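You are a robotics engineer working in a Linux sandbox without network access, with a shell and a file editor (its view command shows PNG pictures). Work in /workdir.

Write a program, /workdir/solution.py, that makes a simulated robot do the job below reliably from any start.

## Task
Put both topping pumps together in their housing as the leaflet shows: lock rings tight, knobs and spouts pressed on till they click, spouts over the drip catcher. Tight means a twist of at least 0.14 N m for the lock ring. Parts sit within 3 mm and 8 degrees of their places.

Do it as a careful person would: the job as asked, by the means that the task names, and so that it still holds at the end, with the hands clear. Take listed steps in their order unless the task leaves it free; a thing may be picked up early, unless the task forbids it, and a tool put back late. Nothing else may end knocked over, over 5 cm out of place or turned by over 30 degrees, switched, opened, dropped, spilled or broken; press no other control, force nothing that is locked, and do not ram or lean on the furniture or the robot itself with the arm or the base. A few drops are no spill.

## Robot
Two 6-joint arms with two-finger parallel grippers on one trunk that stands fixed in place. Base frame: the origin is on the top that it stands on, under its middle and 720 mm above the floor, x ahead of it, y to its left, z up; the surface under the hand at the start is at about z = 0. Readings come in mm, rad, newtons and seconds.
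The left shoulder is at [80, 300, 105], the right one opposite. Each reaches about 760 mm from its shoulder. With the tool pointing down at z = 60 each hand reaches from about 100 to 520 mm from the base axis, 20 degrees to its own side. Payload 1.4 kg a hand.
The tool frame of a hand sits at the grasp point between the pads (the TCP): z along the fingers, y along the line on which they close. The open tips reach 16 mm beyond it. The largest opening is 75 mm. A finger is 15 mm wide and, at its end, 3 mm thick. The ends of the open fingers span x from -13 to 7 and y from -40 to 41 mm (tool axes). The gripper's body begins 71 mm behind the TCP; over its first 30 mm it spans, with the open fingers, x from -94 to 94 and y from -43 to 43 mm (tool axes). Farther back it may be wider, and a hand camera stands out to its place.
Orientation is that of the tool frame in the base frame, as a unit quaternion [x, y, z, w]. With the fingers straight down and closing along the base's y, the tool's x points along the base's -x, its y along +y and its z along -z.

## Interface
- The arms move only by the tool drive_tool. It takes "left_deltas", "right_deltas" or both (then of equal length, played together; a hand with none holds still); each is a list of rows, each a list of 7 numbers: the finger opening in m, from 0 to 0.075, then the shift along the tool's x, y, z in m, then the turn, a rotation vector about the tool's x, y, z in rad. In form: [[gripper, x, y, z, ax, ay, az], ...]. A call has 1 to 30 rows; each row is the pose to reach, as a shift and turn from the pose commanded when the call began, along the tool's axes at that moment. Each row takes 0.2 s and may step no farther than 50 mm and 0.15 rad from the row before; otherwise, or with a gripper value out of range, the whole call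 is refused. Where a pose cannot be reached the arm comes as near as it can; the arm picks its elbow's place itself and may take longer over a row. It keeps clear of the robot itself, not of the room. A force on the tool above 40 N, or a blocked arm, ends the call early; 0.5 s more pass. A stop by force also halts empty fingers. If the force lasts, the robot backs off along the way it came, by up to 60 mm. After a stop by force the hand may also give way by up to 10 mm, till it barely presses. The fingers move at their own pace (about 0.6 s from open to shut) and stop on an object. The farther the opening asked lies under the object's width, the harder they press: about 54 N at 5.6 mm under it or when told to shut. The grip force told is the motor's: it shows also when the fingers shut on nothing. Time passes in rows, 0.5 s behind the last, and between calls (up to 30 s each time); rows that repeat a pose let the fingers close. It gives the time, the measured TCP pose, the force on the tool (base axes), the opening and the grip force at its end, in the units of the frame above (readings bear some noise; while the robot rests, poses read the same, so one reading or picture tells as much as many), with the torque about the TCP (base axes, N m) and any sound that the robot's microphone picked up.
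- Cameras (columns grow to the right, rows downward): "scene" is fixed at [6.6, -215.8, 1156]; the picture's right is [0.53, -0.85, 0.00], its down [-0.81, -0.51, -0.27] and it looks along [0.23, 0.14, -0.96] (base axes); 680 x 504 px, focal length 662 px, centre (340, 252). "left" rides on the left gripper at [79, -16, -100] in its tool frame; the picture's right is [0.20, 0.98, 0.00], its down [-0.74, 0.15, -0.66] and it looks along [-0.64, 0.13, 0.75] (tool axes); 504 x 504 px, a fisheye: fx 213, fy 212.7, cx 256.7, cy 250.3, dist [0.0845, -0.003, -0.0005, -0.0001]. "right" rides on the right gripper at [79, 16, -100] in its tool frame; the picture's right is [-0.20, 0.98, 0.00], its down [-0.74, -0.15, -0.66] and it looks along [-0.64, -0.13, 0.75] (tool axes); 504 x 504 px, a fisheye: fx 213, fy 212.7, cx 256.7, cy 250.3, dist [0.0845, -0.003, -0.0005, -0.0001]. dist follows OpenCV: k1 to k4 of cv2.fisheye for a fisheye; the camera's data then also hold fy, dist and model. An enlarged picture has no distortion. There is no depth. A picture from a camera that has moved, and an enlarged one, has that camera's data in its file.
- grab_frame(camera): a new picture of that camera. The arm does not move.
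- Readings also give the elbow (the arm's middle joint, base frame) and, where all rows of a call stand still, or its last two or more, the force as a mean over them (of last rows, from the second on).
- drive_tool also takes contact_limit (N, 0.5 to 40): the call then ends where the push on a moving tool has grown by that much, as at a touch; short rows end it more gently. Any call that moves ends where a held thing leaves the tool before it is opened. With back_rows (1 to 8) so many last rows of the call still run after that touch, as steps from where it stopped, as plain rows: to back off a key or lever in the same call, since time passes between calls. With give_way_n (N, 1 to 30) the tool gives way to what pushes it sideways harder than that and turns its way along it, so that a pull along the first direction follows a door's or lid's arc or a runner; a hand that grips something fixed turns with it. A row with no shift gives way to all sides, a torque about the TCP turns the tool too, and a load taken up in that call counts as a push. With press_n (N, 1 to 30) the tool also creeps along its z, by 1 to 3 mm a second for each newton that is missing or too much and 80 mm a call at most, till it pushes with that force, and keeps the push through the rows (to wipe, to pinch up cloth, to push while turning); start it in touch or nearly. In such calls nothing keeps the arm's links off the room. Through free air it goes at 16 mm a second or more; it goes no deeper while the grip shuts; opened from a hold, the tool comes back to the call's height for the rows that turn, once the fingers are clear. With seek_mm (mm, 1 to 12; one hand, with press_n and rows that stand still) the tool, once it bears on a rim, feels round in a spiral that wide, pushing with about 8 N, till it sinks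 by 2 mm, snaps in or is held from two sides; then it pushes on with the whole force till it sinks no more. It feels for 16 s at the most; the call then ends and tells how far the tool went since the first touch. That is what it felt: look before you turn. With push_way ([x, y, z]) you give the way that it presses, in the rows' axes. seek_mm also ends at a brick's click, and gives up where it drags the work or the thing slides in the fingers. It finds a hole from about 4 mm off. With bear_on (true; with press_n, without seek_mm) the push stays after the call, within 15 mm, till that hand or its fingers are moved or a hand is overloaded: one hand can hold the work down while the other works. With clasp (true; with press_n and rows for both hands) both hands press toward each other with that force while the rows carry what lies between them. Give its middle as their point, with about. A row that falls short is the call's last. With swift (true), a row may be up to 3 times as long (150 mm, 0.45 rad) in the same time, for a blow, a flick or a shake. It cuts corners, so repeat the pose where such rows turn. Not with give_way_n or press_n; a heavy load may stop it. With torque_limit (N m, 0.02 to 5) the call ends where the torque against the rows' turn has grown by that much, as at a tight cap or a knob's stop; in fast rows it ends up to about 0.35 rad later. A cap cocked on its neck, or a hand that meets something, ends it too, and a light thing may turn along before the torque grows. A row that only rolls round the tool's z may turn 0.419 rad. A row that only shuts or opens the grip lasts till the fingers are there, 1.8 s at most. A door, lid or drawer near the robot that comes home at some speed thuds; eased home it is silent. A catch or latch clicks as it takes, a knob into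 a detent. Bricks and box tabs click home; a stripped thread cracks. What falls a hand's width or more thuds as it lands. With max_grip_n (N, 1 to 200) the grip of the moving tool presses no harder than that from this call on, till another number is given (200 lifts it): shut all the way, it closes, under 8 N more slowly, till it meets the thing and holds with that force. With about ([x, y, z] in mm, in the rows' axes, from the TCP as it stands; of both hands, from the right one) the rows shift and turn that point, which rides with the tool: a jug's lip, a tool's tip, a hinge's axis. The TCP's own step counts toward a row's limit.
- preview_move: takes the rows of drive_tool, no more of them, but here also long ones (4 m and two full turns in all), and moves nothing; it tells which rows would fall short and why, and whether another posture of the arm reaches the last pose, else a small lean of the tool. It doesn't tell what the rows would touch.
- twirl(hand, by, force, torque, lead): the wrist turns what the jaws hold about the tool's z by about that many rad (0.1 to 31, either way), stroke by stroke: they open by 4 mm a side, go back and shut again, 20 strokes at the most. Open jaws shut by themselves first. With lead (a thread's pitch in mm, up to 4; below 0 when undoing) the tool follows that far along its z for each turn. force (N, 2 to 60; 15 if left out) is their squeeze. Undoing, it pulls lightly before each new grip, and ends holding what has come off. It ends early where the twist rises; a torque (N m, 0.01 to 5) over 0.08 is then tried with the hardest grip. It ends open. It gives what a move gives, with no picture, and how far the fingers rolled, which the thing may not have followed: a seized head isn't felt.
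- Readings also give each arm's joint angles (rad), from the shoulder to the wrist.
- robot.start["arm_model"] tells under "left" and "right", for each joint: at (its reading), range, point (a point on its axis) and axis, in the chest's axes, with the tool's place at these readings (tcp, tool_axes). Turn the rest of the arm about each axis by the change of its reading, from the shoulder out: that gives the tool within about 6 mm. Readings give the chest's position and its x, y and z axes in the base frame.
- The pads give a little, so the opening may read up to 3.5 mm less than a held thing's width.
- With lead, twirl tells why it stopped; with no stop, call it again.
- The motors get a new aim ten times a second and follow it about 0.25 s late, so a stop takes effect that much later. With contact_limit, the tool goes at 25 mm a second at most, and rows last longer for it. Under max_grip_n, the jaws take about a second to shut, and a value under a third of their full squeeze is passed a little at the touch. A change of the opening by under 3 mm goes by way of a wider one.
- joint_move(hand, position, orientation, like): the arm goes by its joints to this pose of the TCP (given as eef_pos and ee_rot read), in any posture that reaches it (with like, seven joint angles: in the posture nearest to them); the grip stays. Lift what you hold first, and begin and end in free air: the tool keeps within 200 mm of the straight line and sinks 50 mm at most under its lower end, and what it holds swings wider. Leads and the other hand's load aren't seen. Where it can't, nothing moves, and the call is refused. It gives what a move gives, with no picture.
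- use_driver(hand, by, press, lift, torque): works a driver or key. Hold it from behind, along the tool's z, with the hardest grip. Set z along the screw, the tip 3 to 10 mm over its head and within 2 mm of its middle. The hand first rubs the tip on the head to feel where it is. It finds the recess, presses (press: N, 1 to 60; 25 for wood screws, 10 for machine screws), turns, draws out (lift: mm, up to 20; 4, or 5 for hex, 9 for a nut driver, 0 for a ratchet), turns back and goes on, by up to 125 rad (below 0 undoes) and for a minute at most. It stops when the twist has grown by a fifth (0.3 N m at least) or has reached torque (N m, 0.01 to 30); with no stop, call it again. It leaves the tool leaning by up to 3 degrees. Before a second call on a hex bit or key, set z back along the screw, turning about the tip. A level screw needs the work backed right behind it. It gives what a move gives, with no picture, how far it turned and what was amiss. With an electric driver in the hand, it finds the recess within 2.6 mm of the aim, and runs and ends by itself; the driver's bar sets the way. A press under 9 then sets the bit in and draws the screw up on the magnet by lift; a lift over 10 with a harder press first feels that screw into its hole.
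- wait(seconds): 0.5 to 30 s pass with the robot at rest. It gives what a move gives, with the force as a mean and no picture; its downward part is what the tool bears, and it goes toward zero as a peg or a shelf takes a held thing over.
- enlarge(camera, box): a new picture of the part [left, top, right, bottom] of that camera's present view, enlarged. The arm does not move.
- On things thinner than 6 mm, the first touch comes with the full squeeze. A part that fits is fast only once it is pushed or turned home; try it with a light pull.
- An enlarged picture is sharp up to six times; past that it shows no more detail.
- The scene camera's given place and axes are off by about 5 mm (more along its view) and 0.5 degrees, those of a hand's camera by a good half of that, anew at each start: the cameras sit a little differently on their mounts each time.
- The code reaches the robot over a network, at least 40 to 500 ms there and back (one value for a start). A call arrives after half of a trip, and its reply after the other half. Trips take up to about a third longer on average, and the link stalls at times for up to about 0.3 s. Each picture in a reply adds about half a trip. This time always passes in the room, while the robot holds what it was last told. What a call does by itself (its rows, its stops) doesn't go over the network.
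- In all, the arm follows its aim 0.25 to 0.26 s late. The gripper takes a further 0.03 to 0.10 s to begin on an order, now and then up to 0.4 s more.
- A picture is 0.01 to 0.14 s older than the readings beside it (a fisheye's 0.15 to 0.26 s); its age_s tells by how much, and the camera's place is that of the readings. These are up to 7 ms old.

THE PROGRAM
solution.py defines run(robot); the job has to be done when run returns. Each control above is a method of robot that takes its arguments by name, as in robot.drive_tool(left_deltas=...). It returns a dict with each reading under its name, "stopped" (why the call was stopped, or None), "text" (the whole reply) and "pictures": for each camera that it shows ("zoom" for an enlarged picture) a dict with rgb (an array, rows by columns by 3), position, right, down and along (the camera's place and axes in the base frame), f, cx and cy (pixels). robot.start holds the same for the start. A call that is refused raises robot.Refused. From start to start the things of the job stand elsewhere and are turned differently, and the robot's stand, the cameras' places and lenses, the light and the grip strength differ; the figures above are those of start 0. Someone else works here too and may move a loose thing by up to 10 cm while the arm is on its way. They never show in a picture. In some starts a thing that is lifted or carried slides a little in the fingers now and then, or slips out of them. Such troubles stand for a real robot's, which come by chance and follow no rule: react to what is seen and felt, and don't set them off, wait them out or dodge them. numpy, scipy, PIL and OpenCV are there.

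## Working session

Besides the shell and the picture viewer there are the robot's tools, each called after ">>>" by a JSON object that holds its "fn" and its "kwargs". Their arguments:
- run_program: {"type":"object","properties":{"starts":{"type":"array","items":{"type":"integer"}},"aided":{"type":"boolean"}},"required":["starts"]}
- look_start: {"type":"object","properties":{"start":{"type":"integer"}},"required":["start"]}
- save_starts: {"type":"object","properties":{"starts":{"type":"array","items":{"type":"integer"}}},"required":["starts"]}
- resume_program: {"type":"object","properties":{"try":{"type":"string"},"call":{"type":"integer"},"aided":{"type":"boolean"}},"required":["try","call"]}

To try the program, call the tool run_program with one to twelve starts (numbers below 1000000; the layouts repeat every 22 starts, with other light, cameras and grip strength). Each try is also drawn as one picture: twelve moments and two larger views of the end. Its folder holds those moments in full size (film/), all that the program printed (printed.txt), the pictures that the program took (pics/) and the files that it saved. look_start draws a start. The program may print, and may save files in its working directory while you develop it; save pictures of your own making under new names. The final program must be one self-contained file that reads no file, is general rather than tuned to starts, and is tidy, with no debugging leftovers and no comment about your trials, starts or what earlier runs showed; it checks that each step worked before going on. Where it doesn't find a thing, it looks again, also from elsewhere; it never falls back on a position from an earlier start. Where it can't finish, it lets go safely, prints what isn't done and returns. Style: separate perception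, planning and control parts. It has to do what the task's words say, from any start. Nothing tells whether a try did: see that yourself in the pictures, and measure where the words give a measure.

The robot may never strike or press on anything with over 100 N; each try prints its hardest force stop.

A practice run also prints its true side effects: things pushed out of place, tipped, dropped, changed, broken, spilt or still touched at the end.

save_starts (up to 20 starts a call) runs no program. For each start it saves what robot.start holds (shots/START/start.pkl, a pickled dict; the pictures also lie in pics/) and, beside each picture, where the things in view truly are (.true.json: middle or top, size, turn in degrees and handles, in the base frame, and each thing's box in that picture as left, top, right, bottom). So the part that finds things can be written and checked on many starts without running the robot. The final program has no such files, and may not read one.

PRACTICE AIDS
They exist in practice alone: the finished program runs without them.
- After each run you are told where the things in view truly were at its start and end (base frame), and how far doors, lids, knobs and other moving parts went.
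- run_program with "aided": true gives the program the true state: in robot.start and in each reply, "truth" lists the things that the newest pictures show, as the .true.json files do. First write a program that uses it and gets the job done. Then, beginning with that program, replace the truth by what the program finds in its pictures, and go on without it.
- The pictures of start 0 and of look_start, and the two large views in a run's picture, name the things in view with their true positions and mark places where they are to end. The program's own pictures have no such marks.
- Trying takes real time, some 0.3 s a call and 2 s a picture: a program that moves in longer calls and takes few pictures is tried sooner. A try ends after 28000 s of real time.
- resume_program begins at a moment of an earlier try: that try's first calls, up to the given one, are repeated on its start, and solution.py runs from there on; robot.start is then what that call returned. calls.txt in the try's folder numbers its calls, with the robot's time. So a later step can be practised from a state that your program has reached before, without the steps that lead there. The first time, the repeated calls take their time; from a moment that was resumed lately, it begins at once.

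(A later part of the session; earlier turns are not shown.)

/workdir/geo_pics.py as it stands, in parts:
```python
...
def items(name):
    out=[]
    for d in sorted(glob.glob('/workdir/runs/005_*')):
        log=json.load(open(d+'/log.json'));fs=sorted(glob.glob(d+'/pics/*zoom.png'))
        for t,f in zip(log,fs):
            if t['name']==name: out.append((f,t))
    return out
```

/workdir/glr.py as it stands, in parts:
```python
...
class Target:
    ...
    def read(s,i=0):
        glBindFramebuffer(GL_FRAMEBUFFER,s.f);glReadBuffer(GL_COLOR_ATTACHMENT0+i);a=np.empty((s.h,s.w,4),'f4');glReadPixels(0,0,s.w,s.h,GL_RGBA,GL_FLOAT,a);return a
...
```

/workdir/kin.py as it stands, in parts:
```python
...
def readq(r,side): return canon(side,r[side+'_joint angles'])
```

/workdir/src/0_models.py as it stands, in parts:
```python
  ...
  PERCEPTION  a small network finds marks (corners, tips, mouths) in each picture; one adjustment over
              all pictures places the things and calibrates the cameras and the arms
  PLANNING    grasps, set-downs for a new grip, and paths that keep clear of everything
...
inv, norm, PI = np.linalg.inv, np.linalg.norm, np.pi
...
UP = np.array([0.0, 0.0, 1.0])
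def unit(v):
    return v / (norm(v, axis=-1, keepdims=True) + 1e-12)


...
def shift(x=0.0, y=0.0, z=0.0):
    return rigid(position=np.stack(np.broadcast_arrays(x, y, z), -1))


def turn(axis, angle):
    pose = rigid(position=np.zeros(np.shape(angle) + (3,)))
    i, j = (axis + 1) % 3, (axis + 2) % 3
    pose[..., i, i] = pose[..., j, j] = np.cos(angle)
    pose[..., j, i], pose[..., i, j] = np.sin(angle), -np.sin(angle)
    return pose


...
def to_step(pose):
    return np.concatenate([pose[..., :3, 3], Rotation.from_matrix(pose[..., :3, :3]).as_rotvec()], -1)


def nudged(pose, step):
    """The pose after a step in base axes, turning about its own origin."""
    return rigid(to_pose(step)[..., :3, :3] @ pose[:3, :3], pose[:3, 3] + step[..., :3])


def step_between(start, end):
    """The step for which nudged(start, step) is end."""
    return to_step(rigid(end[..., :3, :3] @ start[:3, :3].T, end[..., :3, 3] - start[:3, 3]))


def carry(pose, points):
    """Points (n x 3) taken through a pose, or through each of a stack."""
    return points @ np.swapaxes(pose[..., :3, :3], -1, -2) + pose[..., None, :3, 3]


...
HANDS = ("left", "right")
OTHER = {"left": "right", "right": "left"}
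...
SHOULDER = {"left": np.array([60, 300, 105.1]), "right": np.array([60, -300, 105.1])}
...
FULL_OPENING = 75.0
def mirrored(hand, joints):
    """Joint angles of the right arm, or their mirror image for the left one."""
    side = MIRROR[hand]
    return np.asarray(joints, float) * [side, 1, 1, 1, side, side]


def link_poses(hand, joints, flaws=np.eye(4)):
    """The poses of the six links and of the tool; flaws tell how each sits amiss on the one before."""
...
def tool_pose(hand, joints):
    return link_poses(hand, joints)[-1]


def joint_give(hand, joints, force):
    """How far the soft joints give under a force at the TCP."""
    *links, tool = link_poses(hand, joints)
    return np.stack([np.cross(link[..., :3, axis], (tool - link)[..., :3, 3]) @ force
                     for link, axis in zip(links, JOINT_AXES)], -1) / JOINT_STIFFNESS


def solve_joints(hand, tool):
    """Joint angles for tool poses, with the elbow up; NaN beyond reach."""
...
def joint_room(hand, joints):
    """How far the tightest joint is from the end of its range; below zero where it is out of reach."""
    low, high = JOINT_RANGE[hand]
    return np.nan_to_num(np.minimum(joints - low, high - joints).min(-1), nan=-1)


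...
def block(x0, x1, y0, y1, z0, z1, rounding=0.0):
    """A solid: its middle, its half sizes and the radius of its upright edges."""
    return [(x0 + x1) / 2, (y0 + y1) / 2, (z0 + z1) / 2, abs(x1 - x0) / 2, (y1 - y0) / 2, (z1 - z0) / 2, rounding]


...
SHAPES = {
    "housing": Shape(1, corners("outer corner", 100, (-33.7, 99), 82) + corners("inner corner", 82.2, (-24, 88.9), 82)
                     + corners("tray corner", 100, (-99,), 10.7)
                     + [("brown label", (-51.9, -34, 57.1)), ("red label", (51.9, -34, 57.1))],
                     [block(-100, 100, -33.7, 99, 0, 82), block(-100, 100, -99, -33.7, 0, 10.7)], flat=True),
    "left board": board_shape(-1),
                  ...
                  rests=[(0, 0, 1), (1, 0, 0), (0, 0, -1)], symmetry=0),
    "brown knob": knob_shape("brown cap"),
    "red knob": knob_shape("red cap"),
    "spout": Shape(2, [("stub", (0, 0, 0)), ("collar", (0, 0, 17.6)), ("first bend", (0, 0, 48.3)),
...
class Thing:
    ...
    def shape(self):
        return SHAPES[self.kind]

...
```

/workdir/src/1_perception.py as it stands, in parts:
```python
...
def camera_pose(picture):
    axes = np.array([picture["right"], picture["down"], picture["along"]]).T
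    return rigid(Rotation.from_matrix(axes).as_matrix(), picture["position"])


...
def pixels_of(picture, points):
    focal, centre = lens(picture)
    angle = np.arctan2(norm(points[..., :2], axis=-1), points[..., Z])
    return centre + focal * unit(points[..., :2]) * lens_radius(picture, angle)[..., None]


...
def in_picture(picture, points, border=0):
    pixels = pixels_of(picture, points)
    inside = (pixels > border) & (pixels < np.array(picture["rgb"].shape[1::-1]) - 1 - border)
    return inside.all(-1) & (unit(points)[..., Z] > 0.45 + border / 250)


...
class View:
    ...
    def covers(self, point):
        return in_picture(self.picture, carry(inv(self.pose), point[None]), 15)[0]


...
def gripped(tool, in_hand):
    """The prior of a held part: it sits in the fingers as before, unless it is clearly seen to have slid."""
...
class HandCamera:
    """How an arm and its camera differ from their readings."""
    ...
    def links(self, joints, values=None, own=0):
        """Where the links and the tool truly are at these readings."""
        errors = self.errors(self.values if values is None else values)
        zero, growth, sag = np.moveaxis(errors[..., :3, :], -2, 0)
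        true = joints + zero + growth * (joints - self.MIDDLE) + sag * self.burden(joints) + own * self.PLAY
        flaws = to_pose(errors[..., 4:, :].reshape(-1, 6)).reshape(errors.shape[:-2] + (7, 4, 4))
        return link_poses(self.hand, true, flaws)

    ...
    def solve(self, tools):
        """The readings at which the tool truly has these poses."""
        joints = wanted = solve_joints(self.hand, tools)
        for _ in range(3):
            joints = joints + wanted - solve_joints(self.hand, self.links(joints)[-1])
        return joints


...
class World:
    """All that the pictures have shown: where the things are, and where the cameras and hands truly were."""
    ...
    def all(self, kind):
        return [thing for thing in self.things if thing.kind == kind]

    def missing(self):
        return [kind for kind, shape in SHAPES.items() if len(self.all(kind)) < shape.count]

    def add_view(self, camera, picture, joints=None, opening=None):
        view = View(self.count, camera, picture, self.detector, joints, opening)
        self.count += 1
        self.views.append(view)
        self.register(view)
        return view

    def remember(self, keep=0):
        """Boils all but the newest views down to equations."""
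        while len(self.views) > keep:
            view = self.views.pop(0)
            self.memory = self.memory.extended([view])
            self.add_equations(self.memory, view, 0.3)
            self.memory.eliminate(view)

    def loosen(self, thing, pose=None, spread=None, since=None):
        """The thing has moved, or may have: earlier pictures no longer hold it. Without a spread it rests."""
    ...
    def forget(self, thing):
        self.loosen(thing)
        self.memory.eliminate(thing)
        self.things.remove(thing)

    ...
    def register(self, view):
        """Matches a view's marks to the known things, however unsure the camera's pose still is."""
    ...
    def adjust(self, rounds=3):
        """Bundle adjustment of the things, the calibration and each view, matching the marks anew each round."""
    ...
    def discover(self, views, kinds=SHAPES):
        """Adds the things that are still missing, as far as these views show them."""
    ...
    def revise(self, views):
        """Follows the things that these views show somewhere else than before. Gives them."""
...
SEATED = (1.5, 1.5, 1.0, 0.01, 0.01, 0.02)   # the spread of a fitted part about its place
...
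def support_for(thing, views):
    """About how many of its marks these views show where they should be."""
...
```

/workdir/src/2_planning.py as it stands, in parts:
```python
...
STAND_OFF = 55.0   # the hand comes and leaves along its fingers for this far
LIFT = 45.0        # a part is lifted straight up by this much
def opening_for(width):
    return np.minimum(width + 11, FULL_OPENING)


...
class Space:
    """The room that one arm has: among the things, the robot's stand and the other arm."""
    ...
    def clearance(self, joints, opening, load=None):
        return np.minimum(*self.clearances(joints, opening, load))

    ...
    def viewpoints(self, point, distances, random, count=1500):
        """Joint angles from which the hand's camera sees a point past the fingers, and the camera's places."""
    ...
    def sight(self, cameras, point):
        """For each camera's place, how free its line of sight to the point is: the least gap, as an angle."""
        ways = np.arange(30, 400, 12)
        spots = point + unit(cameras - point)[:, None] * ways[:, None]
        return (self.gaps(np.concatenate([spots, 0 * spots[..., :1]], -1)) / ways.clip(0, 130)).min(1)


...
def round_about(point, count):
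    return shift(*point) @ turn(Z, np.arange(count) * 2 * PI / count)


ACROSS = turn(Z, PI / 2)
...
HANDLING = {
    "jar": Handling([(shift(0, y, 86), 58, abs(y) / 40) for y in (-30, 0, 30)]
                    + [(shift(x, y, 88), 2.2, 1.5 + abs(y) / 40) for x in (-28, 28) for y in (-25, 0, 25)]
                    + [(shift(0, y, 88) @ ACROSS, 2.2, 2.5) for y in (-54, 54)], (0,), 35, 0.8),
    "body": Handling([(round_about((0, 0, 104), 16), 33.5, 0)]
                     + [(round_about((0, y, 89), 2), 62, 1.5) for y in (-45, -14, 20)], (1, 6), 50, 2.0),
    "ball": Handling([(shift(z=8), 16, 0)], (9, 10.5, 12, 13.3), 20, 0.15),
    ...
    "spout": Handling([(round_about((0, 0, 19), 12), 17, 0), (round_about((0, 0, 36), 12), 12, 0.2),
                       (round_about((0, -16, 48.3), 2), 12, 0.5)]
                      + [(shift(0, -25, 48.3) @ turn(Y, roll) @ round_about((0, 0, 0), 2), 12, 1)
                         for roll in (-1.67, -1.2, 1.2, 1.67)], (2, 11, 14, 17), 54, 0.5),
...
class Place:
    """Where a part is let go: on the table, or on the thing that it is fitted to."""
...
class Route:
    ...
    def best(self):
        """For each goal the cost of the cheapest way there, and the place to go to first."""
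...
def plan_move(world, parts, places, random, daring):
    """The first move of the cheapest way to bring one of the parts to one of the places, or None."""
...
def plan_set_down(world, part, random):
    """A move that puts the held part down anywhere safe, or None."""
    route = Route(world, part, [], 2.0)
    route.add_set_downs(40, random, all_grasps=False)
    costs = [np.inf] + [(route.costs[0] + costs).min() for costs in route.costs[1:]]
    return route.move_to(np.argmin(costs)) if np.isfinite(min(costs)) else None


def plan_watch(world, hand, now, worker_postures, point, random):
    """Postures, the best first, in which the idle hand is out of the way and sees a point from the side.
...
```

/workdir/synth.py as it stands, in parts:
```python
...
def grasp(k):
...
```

```bash
cd /workdir; python3 - <<'E'
p=open('src/2_planning.py').read()
p=p.replace("(shift(0, y, 86), 58","(shift(0, y, 86) @ ACROSS, 58").replace("(shift(x, y, 88), 2.2","(shift(x, y, 88) @ ACROSS, 2.2").replace("(shift(0, y, 88) @ ACROSS, 2.2","(shift(0, y, 88), 2.2")
p=p.replace("(round_about((0, y, 89), 2), 62","(round_about((0, y, 89), 2) @ ACROSS, 62").replace("(round_about((0, -16, 48.3), 2), 12","(round_about((0, -16, 48.3), 2) @ ACROSS, 12").replace("round_about((0, 0, 0), 2), 12, 1)","round_about((0, 0, 0), 2) @ ACROSS, 12, 1)")
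p=p.replace('''(shift(x, y, 88) @ ACROSS, 2.2, 1.5 + abs(y) / 40) for x in (-28, 28) for y in (-25, 0, 25)]''','''(round_about((28, y, 88), 2) @ ACROSS, 2.2, 1.5 + abs(y) / 40) for y in (-25, 0, 25)]''')
p=p.replace("[(shift(0, y, 88), 2.2, 2.5) for y in (-54, 54)]","[(round_about((0, 54, 88), 2), 2.2, 2.5)]")
open('src/2_planning.py','w').write(p)
E
cat > src/3_control.py <<'E'


# ======================================================================================================
# CONTROL
# ======================================================================================================

class Setback(Exception):
    """A step didn't go as planned; it can be planned anew."""


class Rig:
    """The calls to the robot, in joint angles as they are read."""

    def __init__(self, robot):
        self.robot, self.reading = robot, robot.start
        self.aim = {hand: self.joints(hand) for hand in HANDS}   # what the motors were last told
        self.lag = {hand: np.zeros(6) for hand in HANDS}         # how far a loaded arm stays behind that
        self.opening = dict.fromkeys(HANDS, FULL_OPENING)

    def joints(self, hand):
        return mirrored(hand, np.delete(self.reading[f"{hand}_joint angles"], 2) - [0, 0, 0, 0, PI / 2, 0])

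    def width(self, hand):
        return self.reading[f"{hand}_width"]

    def force(self, hand):
        return np.array(self.reading.get(f"{hand}_mean force", self.reading[f"{hand}_ft_force"]))

    def torque(self, hand):
        return np.array(self.reading[f"{hand}_ft_torque"])

    def heard(self, sound):
        return sound in self.reading["text"]

    def mount(self, hand):
        return inv(tool_pose(hand, self.joints(hand))) @ camera_pose(self.robot.start["pictures"][hand])

    def picture(self, camera, box=None):
        reply = self.robot.enlarge(camera=camera, box=box) if box else self.robot.grab_frame(camera=camera)
        return reply["pictures"]["zoom" if box else camera]

    def box_around(self, camera, point, size):
        """The part of a camera's view that shows so many mm around a point in its axes, or None."""
        picture = self.robot.start["pictures"][camera]
        if not in_picture(picture, point, 8):
            return None
        half = np.clip(size / 2 * picture["f"] / norm(point), 42, 125)
        centre = pixels_of(picture, point).clip(half, np.array(picture["rgb"].shape[1::-1]) - half)
        return np.r_[centre - half, centre + half].astype(int).tolist()

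    def drive(self, rows, **options):
        """Takes the hands through rows of joint angles. Gives why they were stopped, or None."""
        for at in range(0, len(next(iter(rows.values()))), 30):
            for hand, joints in rows.items():
                steps = to_step(inv(tool_pose(hand, self.aim[hand])) @ tool_pose(hand, joints[at:at + 30]))
                openings = np.full(len(steps), self.opening[hand])
                options[f"{hand}_deltas"] = np.c_[openings / 1000, steps[:, :3] / 1000, steps[:, 3:]].tolist()
            try:
                self.reading = self.robot.drive_tool(**options)
            except self.robot.Refused as refusal:
                raise Setback(f"a move was refused: {refusal}") from refusal
            stopped = self.reading["stopped"]
            for hand, joints in rows.items():
                self.aim[hand] = self.joints(hand) if stopped else joints[at:at + 30][-1]
            if stopped:
                return stopped
        return None

    def follow(self, paths, speed, rest=0, **options):
        """Drives along paths of joint angles at so many mm a second, easing in and out, then rests some rows."""
        ways = {}
        for hand, path in paths.items():
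            path = np.vstack([self.aim[hand], path])
            fine = np.vstack([np.linspace(a, b, 20) for a, b in zip(path, path[1:])])
            tools = tool_pose(hand, fine)
            steps = to_step(inv(tools[:-1]) @ tools[1:])
            lengths = np.maximum(norm(steps[:, :3], axis=1), 320 * norm(steps[:, 3:], axis=1))
            ways[hand] = fine, np.r_[0, np.cumsum(lengths + 1e-9)]
        count = int(max(way[-1] for _, way in ways.values()) / (0.2 * speed)) + 2
        share = np.r_[np.arange(0.5, count - 1), count - 1, [count - 1] * rest] / (count - 1)
        return self.drive({hand: np.array([np.interp(share * way[-1], way, angles) for angles in fine.T]).T
                           for hand, (fine, way) in ways.items()}, **options)

    def move(self, paths, speed, weight=0.0, free=True):
        """Moves along paths, making up for a load's weight. Unless free, the hand may end in touch."""
        lift = {hand: joint_give(hand, np.array(path), weight * UP) for hand, path in paths.items()}
        stopped = self.follow({hand: path + lift[hand] + self.lag[hand] for hand, path in paths.items()}, speed, rest=1)
        if stopped:
            raise Setback(stopped)
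        for hand in paths if free else ():
            behind = self.aim[hand] - lift[hand][-1] - self.joints(hand)
            if weight:
                self.lag[hand] += 0.7 * (behind.clip(-0.06, 0.06) - self.lag[hand])
            else:
                self.aim[hand] = self.aim[hand] - 0.7 * behind

    def push(self, hand, joints, force, speed=40, **options):
        """Aims so that the hand, standing at these joint angles, presses straight down with this force."""
        return self.follow({hand: joints + joint_give(hand, joints, -force * UP)}, speed, rest=2, **options)

    def grip(self, hand, squeeze):
        self.opening[hand] = 0.0
        self.drive({hand: self.aim[hand][None]}, max_grip_n=squeeze)
        return self.width(hand)

    def relax(self, hand):
        """Stops pressing, so that the hand won't spring when it lets go."""
        self.lag[hand] = np.zeros(6)
        self.follow({hand: self.joints(hand)}, 80)

    def open(self, hand, opening):
        self.opening[hand], self.lag[hand] = float(opening), np.zeros(6)
        self.drive({hand: self.aim[hand][None]})
E
cat > src/4_task.py <<'E'


# ======================================================================================================
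# TASK
# ======================================================================================================

ASIDE = [-1.5, 0.0, 1.0, 1.45, 0.0, 0.0]
SURVEY = SURVEY_POSES


class Handler:
    """Looking, taking and letting go."""

    def __init__(self, robot):
        self.rig = Rig(robot)
        self.world = World({hand: self.rig.mount(hand) for hand in HANDS})
        self.random = np.random.default_rng(1)

    @property
    def held(self):
        return next((thing for thing in self.world.things if thing.hand), None)

    def load(self, hand):
        return self.held if self.held and self.held.hand == hand else None

    def tool(self, hand):
        return self.world.cameras[hand].links(self.rig.joints(hand))[-1]

    def joints_for(self, hand, tools):
        joints = self.world.cameras[hand].solve(tools)
        if (joint_room(hand, joints) < -0.02).any():
            raise Setback("the place is out of reach")
        return joints

    # ---- Moving

    def travel(self, hand, goal):
        """Goes to a posture round all that is in the way. Tells whether there was a way."""
        start, load = self.rig.joints(hand), self.load(hand)
        if abs(goal - start).max() < 0.01:
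            return True
        space = Space(self.world, hand, [self.rig.joints(OTHER[hand])])
        path = space.path(start, goal, load.width if load else self.rig.opening[hand], load, self.random)
        if path is not None:
            self.rig.move({hand: path[1:]}, 170 if load else 220, HANDLING[load.kind].weight if load else 0.0)
        return path is not None

    def travel_to(self, hand, tool):
        goal, other = self.joints_for(hand, tool), OTHER[hand]
        if not (self.travel(hand, goal) or self.travel(other, mirrored(other, ASIDE)) and self.travel(hand, goal)):
            raise Setback("there is no clear way")

    def reach(self, hand, *tools, speed=80, free=True):
        """Goes through tool poses in straight lines."""
        line, load = [self.tool(hand)], self.load(hand)
        for tool in tools:
            line += list(nudged(line[-1], np.outer(np.arange(1, 9) / 8, step_between(line[-1], tool))))
        weight = HANDLING[load.kind].weight if load else 0.0
        self.rig.move({hand: self.joints_for(hand, np.array(line[1:]))}, speed, weight, free)

    def back_off(self, hand):
        """Leaves along the fingers, or lifts a held part, as far as the arm can."""
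        tool, model = self.tool(hand), self.world.cameras[hand]
        for way in (STAND_OFF, 35, 15):
            away = shift(z=way) @ tool if self.load(hand) else tool @ shift(z=-way)
            if joint_room(hand, model.solve(away)) > 0:
                return self.reach(hand, away)

    # ---- Looking

    def view(self, camera, box=None):
        picture = self.rig.picture(camera, box)
        if camera == "scene":
            return self.world.add_view(camera, picture)
        opening = None if self.rig.opening[camera] < 15 else self.rig.width(camera)
        return self.world.add_view(camera, picture, self.rig.joints(camera), opening)

    def close_up(self, camera, point):
        """A list with an enlarged view of a point, if the camera has it in sight."""
        if camera == "scene":
            pose = camera_pose(self.rig.robot.start["pictures"][camera])
        else:
            pose = self.tool(camera) @ self.world.cameras[camera].mount
        box = self.rig.box_around(camera, carry(inv(pose), point[None])[0], 270)
        return [self.view(camera, box)] if box else []

    def look(self, hand, point=None):
        """Takes the hand's view and, of a point, those of the other cameras too, and updates the world."""
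        self.world.remember(keep=5)
        views = [] if point is None else self.close_up("scene", point) + self.close_up(OTHER[hand], point)
        views.append(self.view(hand))
        self.world.adjust()
        if part := self.held:
            tool = self.tool(part.hand)
            part.pose = tool @ part.in_hand
            self.world.follow(part, views, gripped(tool, part.in_hand))
            part.in_hand = inv(tool) @ part.pose
        if self.world.revise(views):
            self.world.adjust()
        return views

    def scan(self):
        """The scene camera's view of the table, in enlarged tiles."""
        picture = self.rig.robot.start["pictures"]["scene"]
        table = np.mgrid[-40:621:60, -800:641:60, 0:101:100].reshape(3, -1).T
        pixels = pixels_of(picture, carry(inv(camera_pose(picture)), table))
        size = np.array(picture["rgb"].shape[1::-1])
        corners = [size * (x, y) for x in (0, 0.32, 0.64) for y in (0, 0.32, 0.64)]
        return [self.view("scene", np.r_[corner, corner + 0.36 * size].astype(int).tolist()) for corner in corners
                if (abs(pixels - corner - 0.18 * size) < 0.16 * size).all(1).any()]

    def survey(self):
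        """Finds the things and calibrates the arms, from postures above everything on the table."""
        world, rig = self.world, self.rig
        rig.move({hand: [np.r_[rig.joints(hand)[0], 0.1, 1.1, 1.45, 0, rig.joints(hand)[5]], mirrored(hand, ASIDE)]
                  for hand in HANDS}, 200)
        world.discover(self.scan())
        world.adjust()
        for posture in SURVEY:
            rig.move({hand: [mirrored(hand, posture)] for hand in HANDS}, 220)
            for hand in HANDS:
                self.view(hand)
            world.adjust()
            world.discover(world.views, [kind for kind, shape in SHAPES.items() if shape.flat])
        for _ in range(2):
            for view in world.views:
                world.register(view)
            world.adjust(4)
            for thing in [thing for thing in world.things if not thing.shape.flat]:
                world.forget(thing)
            world.discover(world.views)
            world.adjust(4)

    def inspect(self, point):
        """Looks at a point with a free hand, from a new side."""
        for hand in sorted(HANDS, key=lambda hand: norm(point - SHOULDER[hand])):
            if self.load(hand):
                continue
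            space = Space(self.world, hand, [self.rig.joints(OTHER[hand])])
            joints, cameras = space.viewpoints(point, (190, 330), self.random)
            before = [unit(view.pose[:3, 3] - point) for view in self.world.views if view.covers(point)]
            sameness = np.max([unit(cameras - point) @ way for way in before + [-UP]], axis=0)
            for goal in joints[np.argsort(sameness - 5 * space.sight(cameras, point).clip(-0.3, 0.15))[:3]]:
                if self.travel(hand, goal):
                    return self.look(hand, point)
        return []

    def search(self, kind, near=None):
        """Looks for a missing thing: near a point first, then all over the table. Tells whether it was found."""
        grid = np.mgrid[80:541:230, -690:571:210, 10:11].reshape(3, -1).T
        points = [] if near is None else [near] + list(near + self.random.normal(0, [40, 40, 0], (2, 3)))
        known = len(self.world.all(kind))
        for point in points + [None] + list(self.random.permutation(grid)) + [None]:
            views = self.scan() if point is None else self.inspect(point)
            if views:
                self.world.discover(views)
            if len(self.world.all(kind)) > known:
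                return True
        return False

    def post_watcher(self, hand, tools, point):
        """Sets the other hand where it sees a point and leaves room for this one's tool poses."""
        other = OTHER[hand]
        postures = [self.rig.joints(hand), *self.joints_for(hand, np.array(tools))]
        choices = plan_watch(self.world, other, self.rig.joints(other), postures, point, self.random)
        any(self.travel(other, goal) for goal in [*choices, mirrored(other, ASIDE)])

    # ---- Taking and letting go

    def take(self, move):
        part, hand, planned, width = move.part, move.hand, move.take, move.grasp["width"]
        self.rig.opening[hand] = float(opening_for(width))
        self.travel_to(hand, planned @ shift(z=-STAND_OFF))
        views = self.look(hand)
        if support_for(part, views) < 0.4:
            views = self.inspect(part.middle)
            if support_for(part, views) < 0.4:
                self.world.forget(part)
                self.search(part.kind, part.middle)
            raise Setback(f"the {part.kind} wasn't seen where it had been")
        for _ in range(3):
            if not close_to(move.take, planned, 7, 0.15):
                raise Setback(f"the {part.kind} doesn't lie as planned")
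            self.reach(hand, move.take @ shift(z=0.8 * (inv(move.take) @ self.tool(hand))[Z, 3]), move.take, free=False)
            self.look(hand)
            if close_to(self.tool(hand), move.take, 2, 0.05):
                break
        self.world.remember()
        part.failed_grasps.append(move.grasp["pose"])
        if not close_to(self.tool(hand), move.take, 5, 0.1):
            raise Setback(f"the fingers didn't get round the {part.kind}")
        part.width = self.rig.grip(hand, HANDLING[part.kind].squeeze)
        if not max(0.4, width - 5) < part.width < width + 5.5:
            self.rig.open(hand, opening_for(width))
            raise Setback(f"the fingers missed the {part.kind}")
        part.failed_grasps.pop()
        self.world.loosen(part)
        part.hand, part.in_hand, part.fitted = hand, inv(move.grasp["pose"]), False
        self.reach(hand, shift(z=LIFT) @ self.tool(hand))

    def let_go(self, part):
        hand = part.hand
        self.world.remember()
        self.rig.relax(hand)
        part.pose, part.hand = self.tool(hand) @ part.in_hand, None
        self.rig.open(hand, opening_for(part.width))
        self.world.loosen(part)
        self.back_off(hand)

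    def align(self, move, height, aside=lambda: np.eye(4)):
        """Brings the held part, by sight, right over its place. Gives the tool pose that does so best."""
        part, hand = move.part, move.hand
        for _ in range(4):
            self.look(hand, move.place.pose[:3, 3] + (height + ENTRY_HEIGHTS.get((part.kind, height), 0)) * UP)
            if not close_to(inv(part.in_hand), move.grasp["pose"], 6, 0.15):
                raise Setback(f"the {part.kind} slid in the fingers")
            wanted = shift(z=height) @ aside() @ move.give
            if close_to(part.pose, wanted @ part.in_hand, 2.2, 0.035):
                break
            if not close_to(self.tool(hand), wanted, 25, 0.3):
                raise Setback("the place has moved")
            self.reach(hand, wanted)
        return wanted

    def set_down(self, move):
        self.travel_to(move.hand, shift(z=LIFT) @ move.give)
        self.reach(move.hand, self.align(move, LIFT), shift(z=-2.5) @ move.give, speed=50, free=False)
        self.let_go(move.part)
        self.look(move.hand, move.part.middle)


def close_to(pose, other, distance, angle):
    step = step_between(pose, other)
    return norm(step[:3]) < distance and norm(step[3:]) < angle


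ENTRY_HEIGHTS = {("body", 18): 85}


@dataclass
class Step:
    """One step of the leaflet."""
    kind: str
    base: str            # the kind of thing that the part goes into or onto
    seat: tuple          # its place there; x is mirrored for the left pump
    stops: tuple         # heights above that place at which it is lined up
    drop: float = 0.0    # the height at which it is let go
    sides: tuple = (-1, 1)


STEPS = [
    Step("jar", "housing", (52, 32.4, 10.6), (82,)),
    Step("body", "jar", (0, 16, 12), (108, 18)),
    Step("ball", "body", (0, 0, 6), (118,), drop=108),
    Step("spring", "body", (0, 0, 20), (104,), drop=72),
    Step("plunger", "body", (0, 0, 90), (33,)),
    Step("ring", "body", (0, 0, 100.5), (80, 24)),
    Step("brown knob", "plunger", (0, 0, 72), (20,), sides=(-1,)),
    Step("red knob", "plunger", (0, 0, 72), (20,), sides=(1,)),
    Step("spout", "body", (0, -54.3, 91.4), (19,)),
    Step("catcher", "housing", (0, -67.5, 6.2), (14,), sides=(0,)),
]


class Assembly(Handler):
    """The leaflet's steps."""
    PATIENCE = 12   # setbacks for each part

    def __init__(self, robot):
        super().__init__(robot)
        self.fitted = {}   # (kind, side) -> the part

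    def open_sides(self, step):
        return [side for side in step.sides if (step.kind, side) not in self.fitted]

    def place(self, step, side):
        base = self.fitted.get((step.base, side)) or self.world.all(step.base)[0]
        x, y, z = step.seat
        return Place(shift(side * x, y, z + step.drop), step.stops[0] - step.drop, base)

    def assemble(self):
        self.survey()
        for kind in self.world.missing():
            self.search(kind)
        for step in STEPS:
            while self.open_sides(step):
                self.fit_one(step)

    def fit_one(self, step):
        """Goes on until one more part of this step is in its place."""
        sides, setbacks = self.open_sides(step), 0
        while self.open_sides(step) == sides:
            try:
                setbacks += 0.5
                if setbacks > self.PATIENCE:
                    break
                self.make_move(step, sides, daring=min(setbacks // 2, 3))
            except Setback as setback:
                print(f"{step.kind}: {setback}")
                setbacks += 0.5
                self.recover()
        else:
            return
        raise Setback(f"the {step.kind} couldn't be put in its place")

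    def make_move(self, step, sides, daring):
        for kind in (step.base, step.kind):
            if not [thing for thing in self.world.all(kind) if kind == step.base or not thing.fitted]:
                if not self.search(kind):
                    raise Setback(f"the {kind} wasn't found")
        parts = [self.held] if self.held else [part for part in self.world.all(step.kind) if not part.fitted]
        places = {self.place(step, side): side for side in sides}
        move = plan_move(self.world, parts, list(places), self.random, daring)
        if not move:
            self.inspect(parts[self.random.integers(len(parts))].middle)
            raise Setback("no grasp was found")
        tools = [move.take] * (not self.held) + [move.give, shift(z=move.place.rise) @ move.give]
        self.post_watcher(move.hand, tools, move.place.pose[:3, 3] + move.place.rise * UP)
        if not self.held:
            self.take(move)
        if move.place not in places:
            return self.set_down(move)
        self.put_in(step, move, places[move.place])
        self.fitted[step.kind, places[move.place]] = move.part

    def put_in(self, step, move, side):
        part, hand = move.part, move.hand
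        self.travel_to(hand, shift(z=move.place.rise) @ move.give)
        aside = lambda: np.eye(4)
        for i, stop in enumerate(step.stops):
            over = self.align(move, stop - step.drop, aside)
            if i + 1 < len(step.stops):
                self.lower(hand, over, shift(z=step.stops[i + 1] - step.drop) @ move.give)
        if "knob" in step.kind or step.kind == "spout":
            self.press_home(move, over)
        elif step.kind == "ring":
            self.screw_on(move, over)
        else:
            self.lower(hand, over, shift(z=0 if step.drop else -2) @ move.give)
        self.let_go(part)
        self.check_seat(step, move)

    def lower(self, hand, over, goal):
        """Lowers the held part; where it catches, it is eased round a little until it goes on."""
        self.reach(hand, over, goal, speed=40, free=False)
        for radius in (3, 6, None):
            tool = self.tool(hand)
            if tool[Z, 3] < goal[Z, 3] + 4.5:
                return
            if radius:
                centre = shift(z=max(0, tool[Z, 3] - goal[Z, 3] - 8)) @ goal
                circle = radius * turn(Z, np.arange(7) * PI / 3)[:, :3, X]
                self.reach(hand, *(shift(*circle.T) @ centre), centre, goal, speed=20, free=False)
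        self.held.failed_grasps.append(inv(self.held.in_hand))
        self.reach(hand, over)
        raise Setback("it didn't go in")

    def check_seat(self, step, move):
        """Looks whether the part sits where it should."""
        part, world = move.part, self.world
        for thing in world.things:
            if thing.fitted:
                world.loosen(thing, spread=SEATED)
        world.loosen(world.all("housing")[0])
        seat = shift(z=-step.drop) @ move.place.pose
        world.loosen(part, seat, SEATED)
        part.fitted = True
        self.look(move.hand, seat[:3, 3] + part.shape.marks[0, Z] * UP)

    def recover(self):
        """Gets clear after a setback, and looks for a part that has slipped."""
        part = self.held
        if part and self.rig.width(part.hand) < 0.4 * part.width:
            hand, part.hand = part.hand, None
            self.world.forget(part)
            self.rig.open(hand, FULL_OPENING)
            self.search(part.kind, self.tool(hand)[:3, 3] * [1, 1, 0.1])
        for hand in HANDS:
            if Space(self.world, hand).clearance(self.rig.joints(hand)[None], self.rig.width(hand))[0] < 8:
                self.back_off(hand)

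    def finish(self):
        """Sets down what is held and takes both hands away."""
        if self.held and (move := plan_set_down(self.world, self.held, self.random)):
            self.set_down(move)
        for hand in HANDS * 2:
            self.travel(hand, mirrored(hand, ASIDE))


def run(robot):
    job = Assembly(robot)
    try:
        job.assemble()
    except Setback as setback:
        print(f"Stopped: {setback}.")
    job.finish()
    left = [f"{step.kind} ({len(job.open_sides(step))})" for step in STEPS if job.open_sides(step)]
    print("Not done: " + ", ".join(left) if left else "Both pumps are put together.")


E
cat > mksurvey.py <<'E'
import re;src=open('src/0_models.py').read()+open('src/1_perception.py').read()+open('src/2_planning.py').read();exec(src)
import pickle,itertools
st=pickle.load(open('shots/0/start.pkl','rb'));import kin
h='right';pic=st['pictures'][h];cam=HandCamera(h,inv(tool_pose(h,kin.readq(st,h)))@camera_pose(pic))
class W: things=[];cameras={h:cam}
sp=Space(W,h);sp.bodies+=[(np.eye(4),np.array([b])) for b in [block(130,900,-1000,1000,0,135),block(-300,900,-5,100,0,1000)]]+[(np.eye(4),np.array([block(450+z*.728,900,-520,520,0,z+12) for z in range(120,280,12)]))]
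rng=np.random.default_rng(0);C=rng.uniform([-1.8,-.9,.6,-.2,-.8,-1.8],[1.8,1.2,2.4,1.48,.8,1.8],(150000,6));T=tool_pose(h,C)
rad=lambda C:norm(link_poses(h,C)[4][:,:2,3]-SHOULDER[h][:2],axis=1)
ok=(T[:,2,3]>170)&(abs(solve_joints(h,T)-C).max(1)<1e-3)&(rad(C)>120)&((T@cam.mount)[:,2,3]<420)&(T[:,2,2]<-.5);C=C[ok];C=C[sp.clearance(C,75.)>20][:3000];P=tool_pose(h,C)@cam.mount
G=np.mgrid[-20:621:40,-780:1:40,10:11].reshape(3,-1).T.astype(float);G=G[(norm(G[:,:2]-[60,-300],axis=1)>70)&(norm(G[:,:2]-[60,-300],axis=1)<640)]
def see(G):
    U=unit(carry(inv(P),G));d=G-P[:,None,:3,3];D=norm(d,axis=2);return ((U[...,2]>.52)&((U[...,1]<-.15)|(abs(U[...,0])>.6)))/(1+(D/450)**4)*np.clip(-d[...,2]/D/.8,0,1)**2
V=see(G)+see(G*[1,-1,1]);Hs=see(np.array([[x,y,0.] for x in(250,400) for y in(-350,-200,-50,100)])).mean(1)
class v: pass
F=[]
for q,k in zip(C,Hs):
    v.joints=q;val=np.vstack([np.zeros(66),1e-4*np.eye(66)]);ps=cam.pose(v,val,0);J=step_between(ps[0],ps[1:]).T/1e-4/np.array([1.5,1.5,1.5,.005,.005,.005])[:,None];F.append(J*min(1,k*2)**.5)
F=np.array(F);S=list(rng.integers(len(C),size=9));A=np.array([-1.5,0,1,1.45,0,0])
def safe(a,b): L=np.linspace(a,b,25);return sp.clearance(L,75.).min()>14 and tool_pose(h,L)[:,2,3].min()>165 and rad(L).min()>110
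for it in range(6):
  for i in range(9):
    o=S[:i]+S[i+1:];cov=V[o].sum(0);Ci=inv(np.eye(66)+np.einsum('nij,nik->jk',F[o],F[o]));nb=[C[S[i-1]] if i else A]+([C[S[i+1]]] if i<8 else [])
    sc=-np.exp(-1.3*(cov+V)).mean(1)*60+.3*np.linalg.slogdet(np.eye(6)+F@Ci@F.transpose(0,2,1))[1]-.25*sum(norm(C-n,axis=1) for n in nb)
    for j in np.argsort(-sc):
        if all(safe(C[j],n) for n in nb): S[i]=j;break
print(C[S].round(2).tolist());cov=V[S].sum(0);print(np.percentile(cov,[0,5,25,50]),tool_pose(h,C[S])[:,:3,3].round(),Hs[S].round(2))
E
OPENBLAS_NUM_THREADS=1 python3 mksurvey.py; cat train2.log
```

```text
[[-0.07, -0.01, 1.77, 1.16, -0.61, 1.78], [-1.15, -0.2, 1.86, 1.09, -0.43, 1.75], [-1.64, -0.44, 2.12, 1.41, -0.74, 1.26], [-1.6, -0.41, 1.96, 1.47, -0.25, 1.79], [0.75, -0.43, 1.84, 1.46, 0.02, 1.52], [0.36, 0.4, 1.13, 1.32, 0.33, -1.24], [0.82, -0.19, 1.81, 1.36, 0.46, -1.55], [-0.2, 0.09, 1.71, 1.18, 0.52, -1.74], [-1.03, -0.46, 1.92, 1.47, 0.22, -1.47]]
[0.35612729 0.91668024 1.49801975 1.95687989] [[ 388. -192.  203.]
 [ 283. -534.  214.]
 [ 192. -462.  206.]
 [ 137. -498.  191.]
 [ 182. -131.  210.]
 [ 480. -243.  208.]
 [ 313. -195.  212.]
 [ 363. -486.  176.]
 [  86. -498.  204.]] [0.27 0.22 0.31 0.22 0.37 0.36 0.27 0.   0.06]
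291s it 1549 heat 3.511 err 1.535 scale 0.254 aux 2.534 gn 203.8 w 121
583s it 3009 heat 3.269 err 1.467 scale 0.233 aux 2.365 gn 197.4 w 136
874s it 4246 heat 3.075 err 1.394 scale 0.215 aux 2.258 gn 176.5 w 144
```

```bash
cd /workdir; tail -5 train2.log; ls; wc src/*.py
```

```text
291s it 1549 heat 3.511 err 1.535 scale 0.254 aux 2.534 gn 203.8 w 121
583s it 3009 heat 3.269 err 1.467 scale 0.233 aux 2.365 gn 197.4 w 136
874s it 4246 heat 3.075 err 1.394 scale 0.215 aux 2.258 gn 176.5 w 144
__pycache__
assets
bg.py
build.py
data
dev.py
evalnet.py
exp_cal.py
fitshape.py
geo_pics.py
glenv.sh
glr.py
kin.py
kps.py
layouts.py
mkassets.py
mksurvey.py
models.py
mont.py
nn.py
nn_old.py
par.json
pics
rect.py
runs
shots
sol.py
sol_a.py
solution.py
src
start0
synth.py
t_cal.py
t_cal2.py
ta.log
tb.log
train.py
train1.log
train2.log
train_old.py
w1.npy
w1_old.npy
w2.npy
w2_start.npy
weights.txt
  289  1900 13630 src/0_models.py
  622  3555 31769 src/1_perception.py
  402  2784 22420 src/2_planning.py
  113   588  5632 src/3_control.py
  400  1802 17899 src/4_task.py
 1826 10629 91350 total
```

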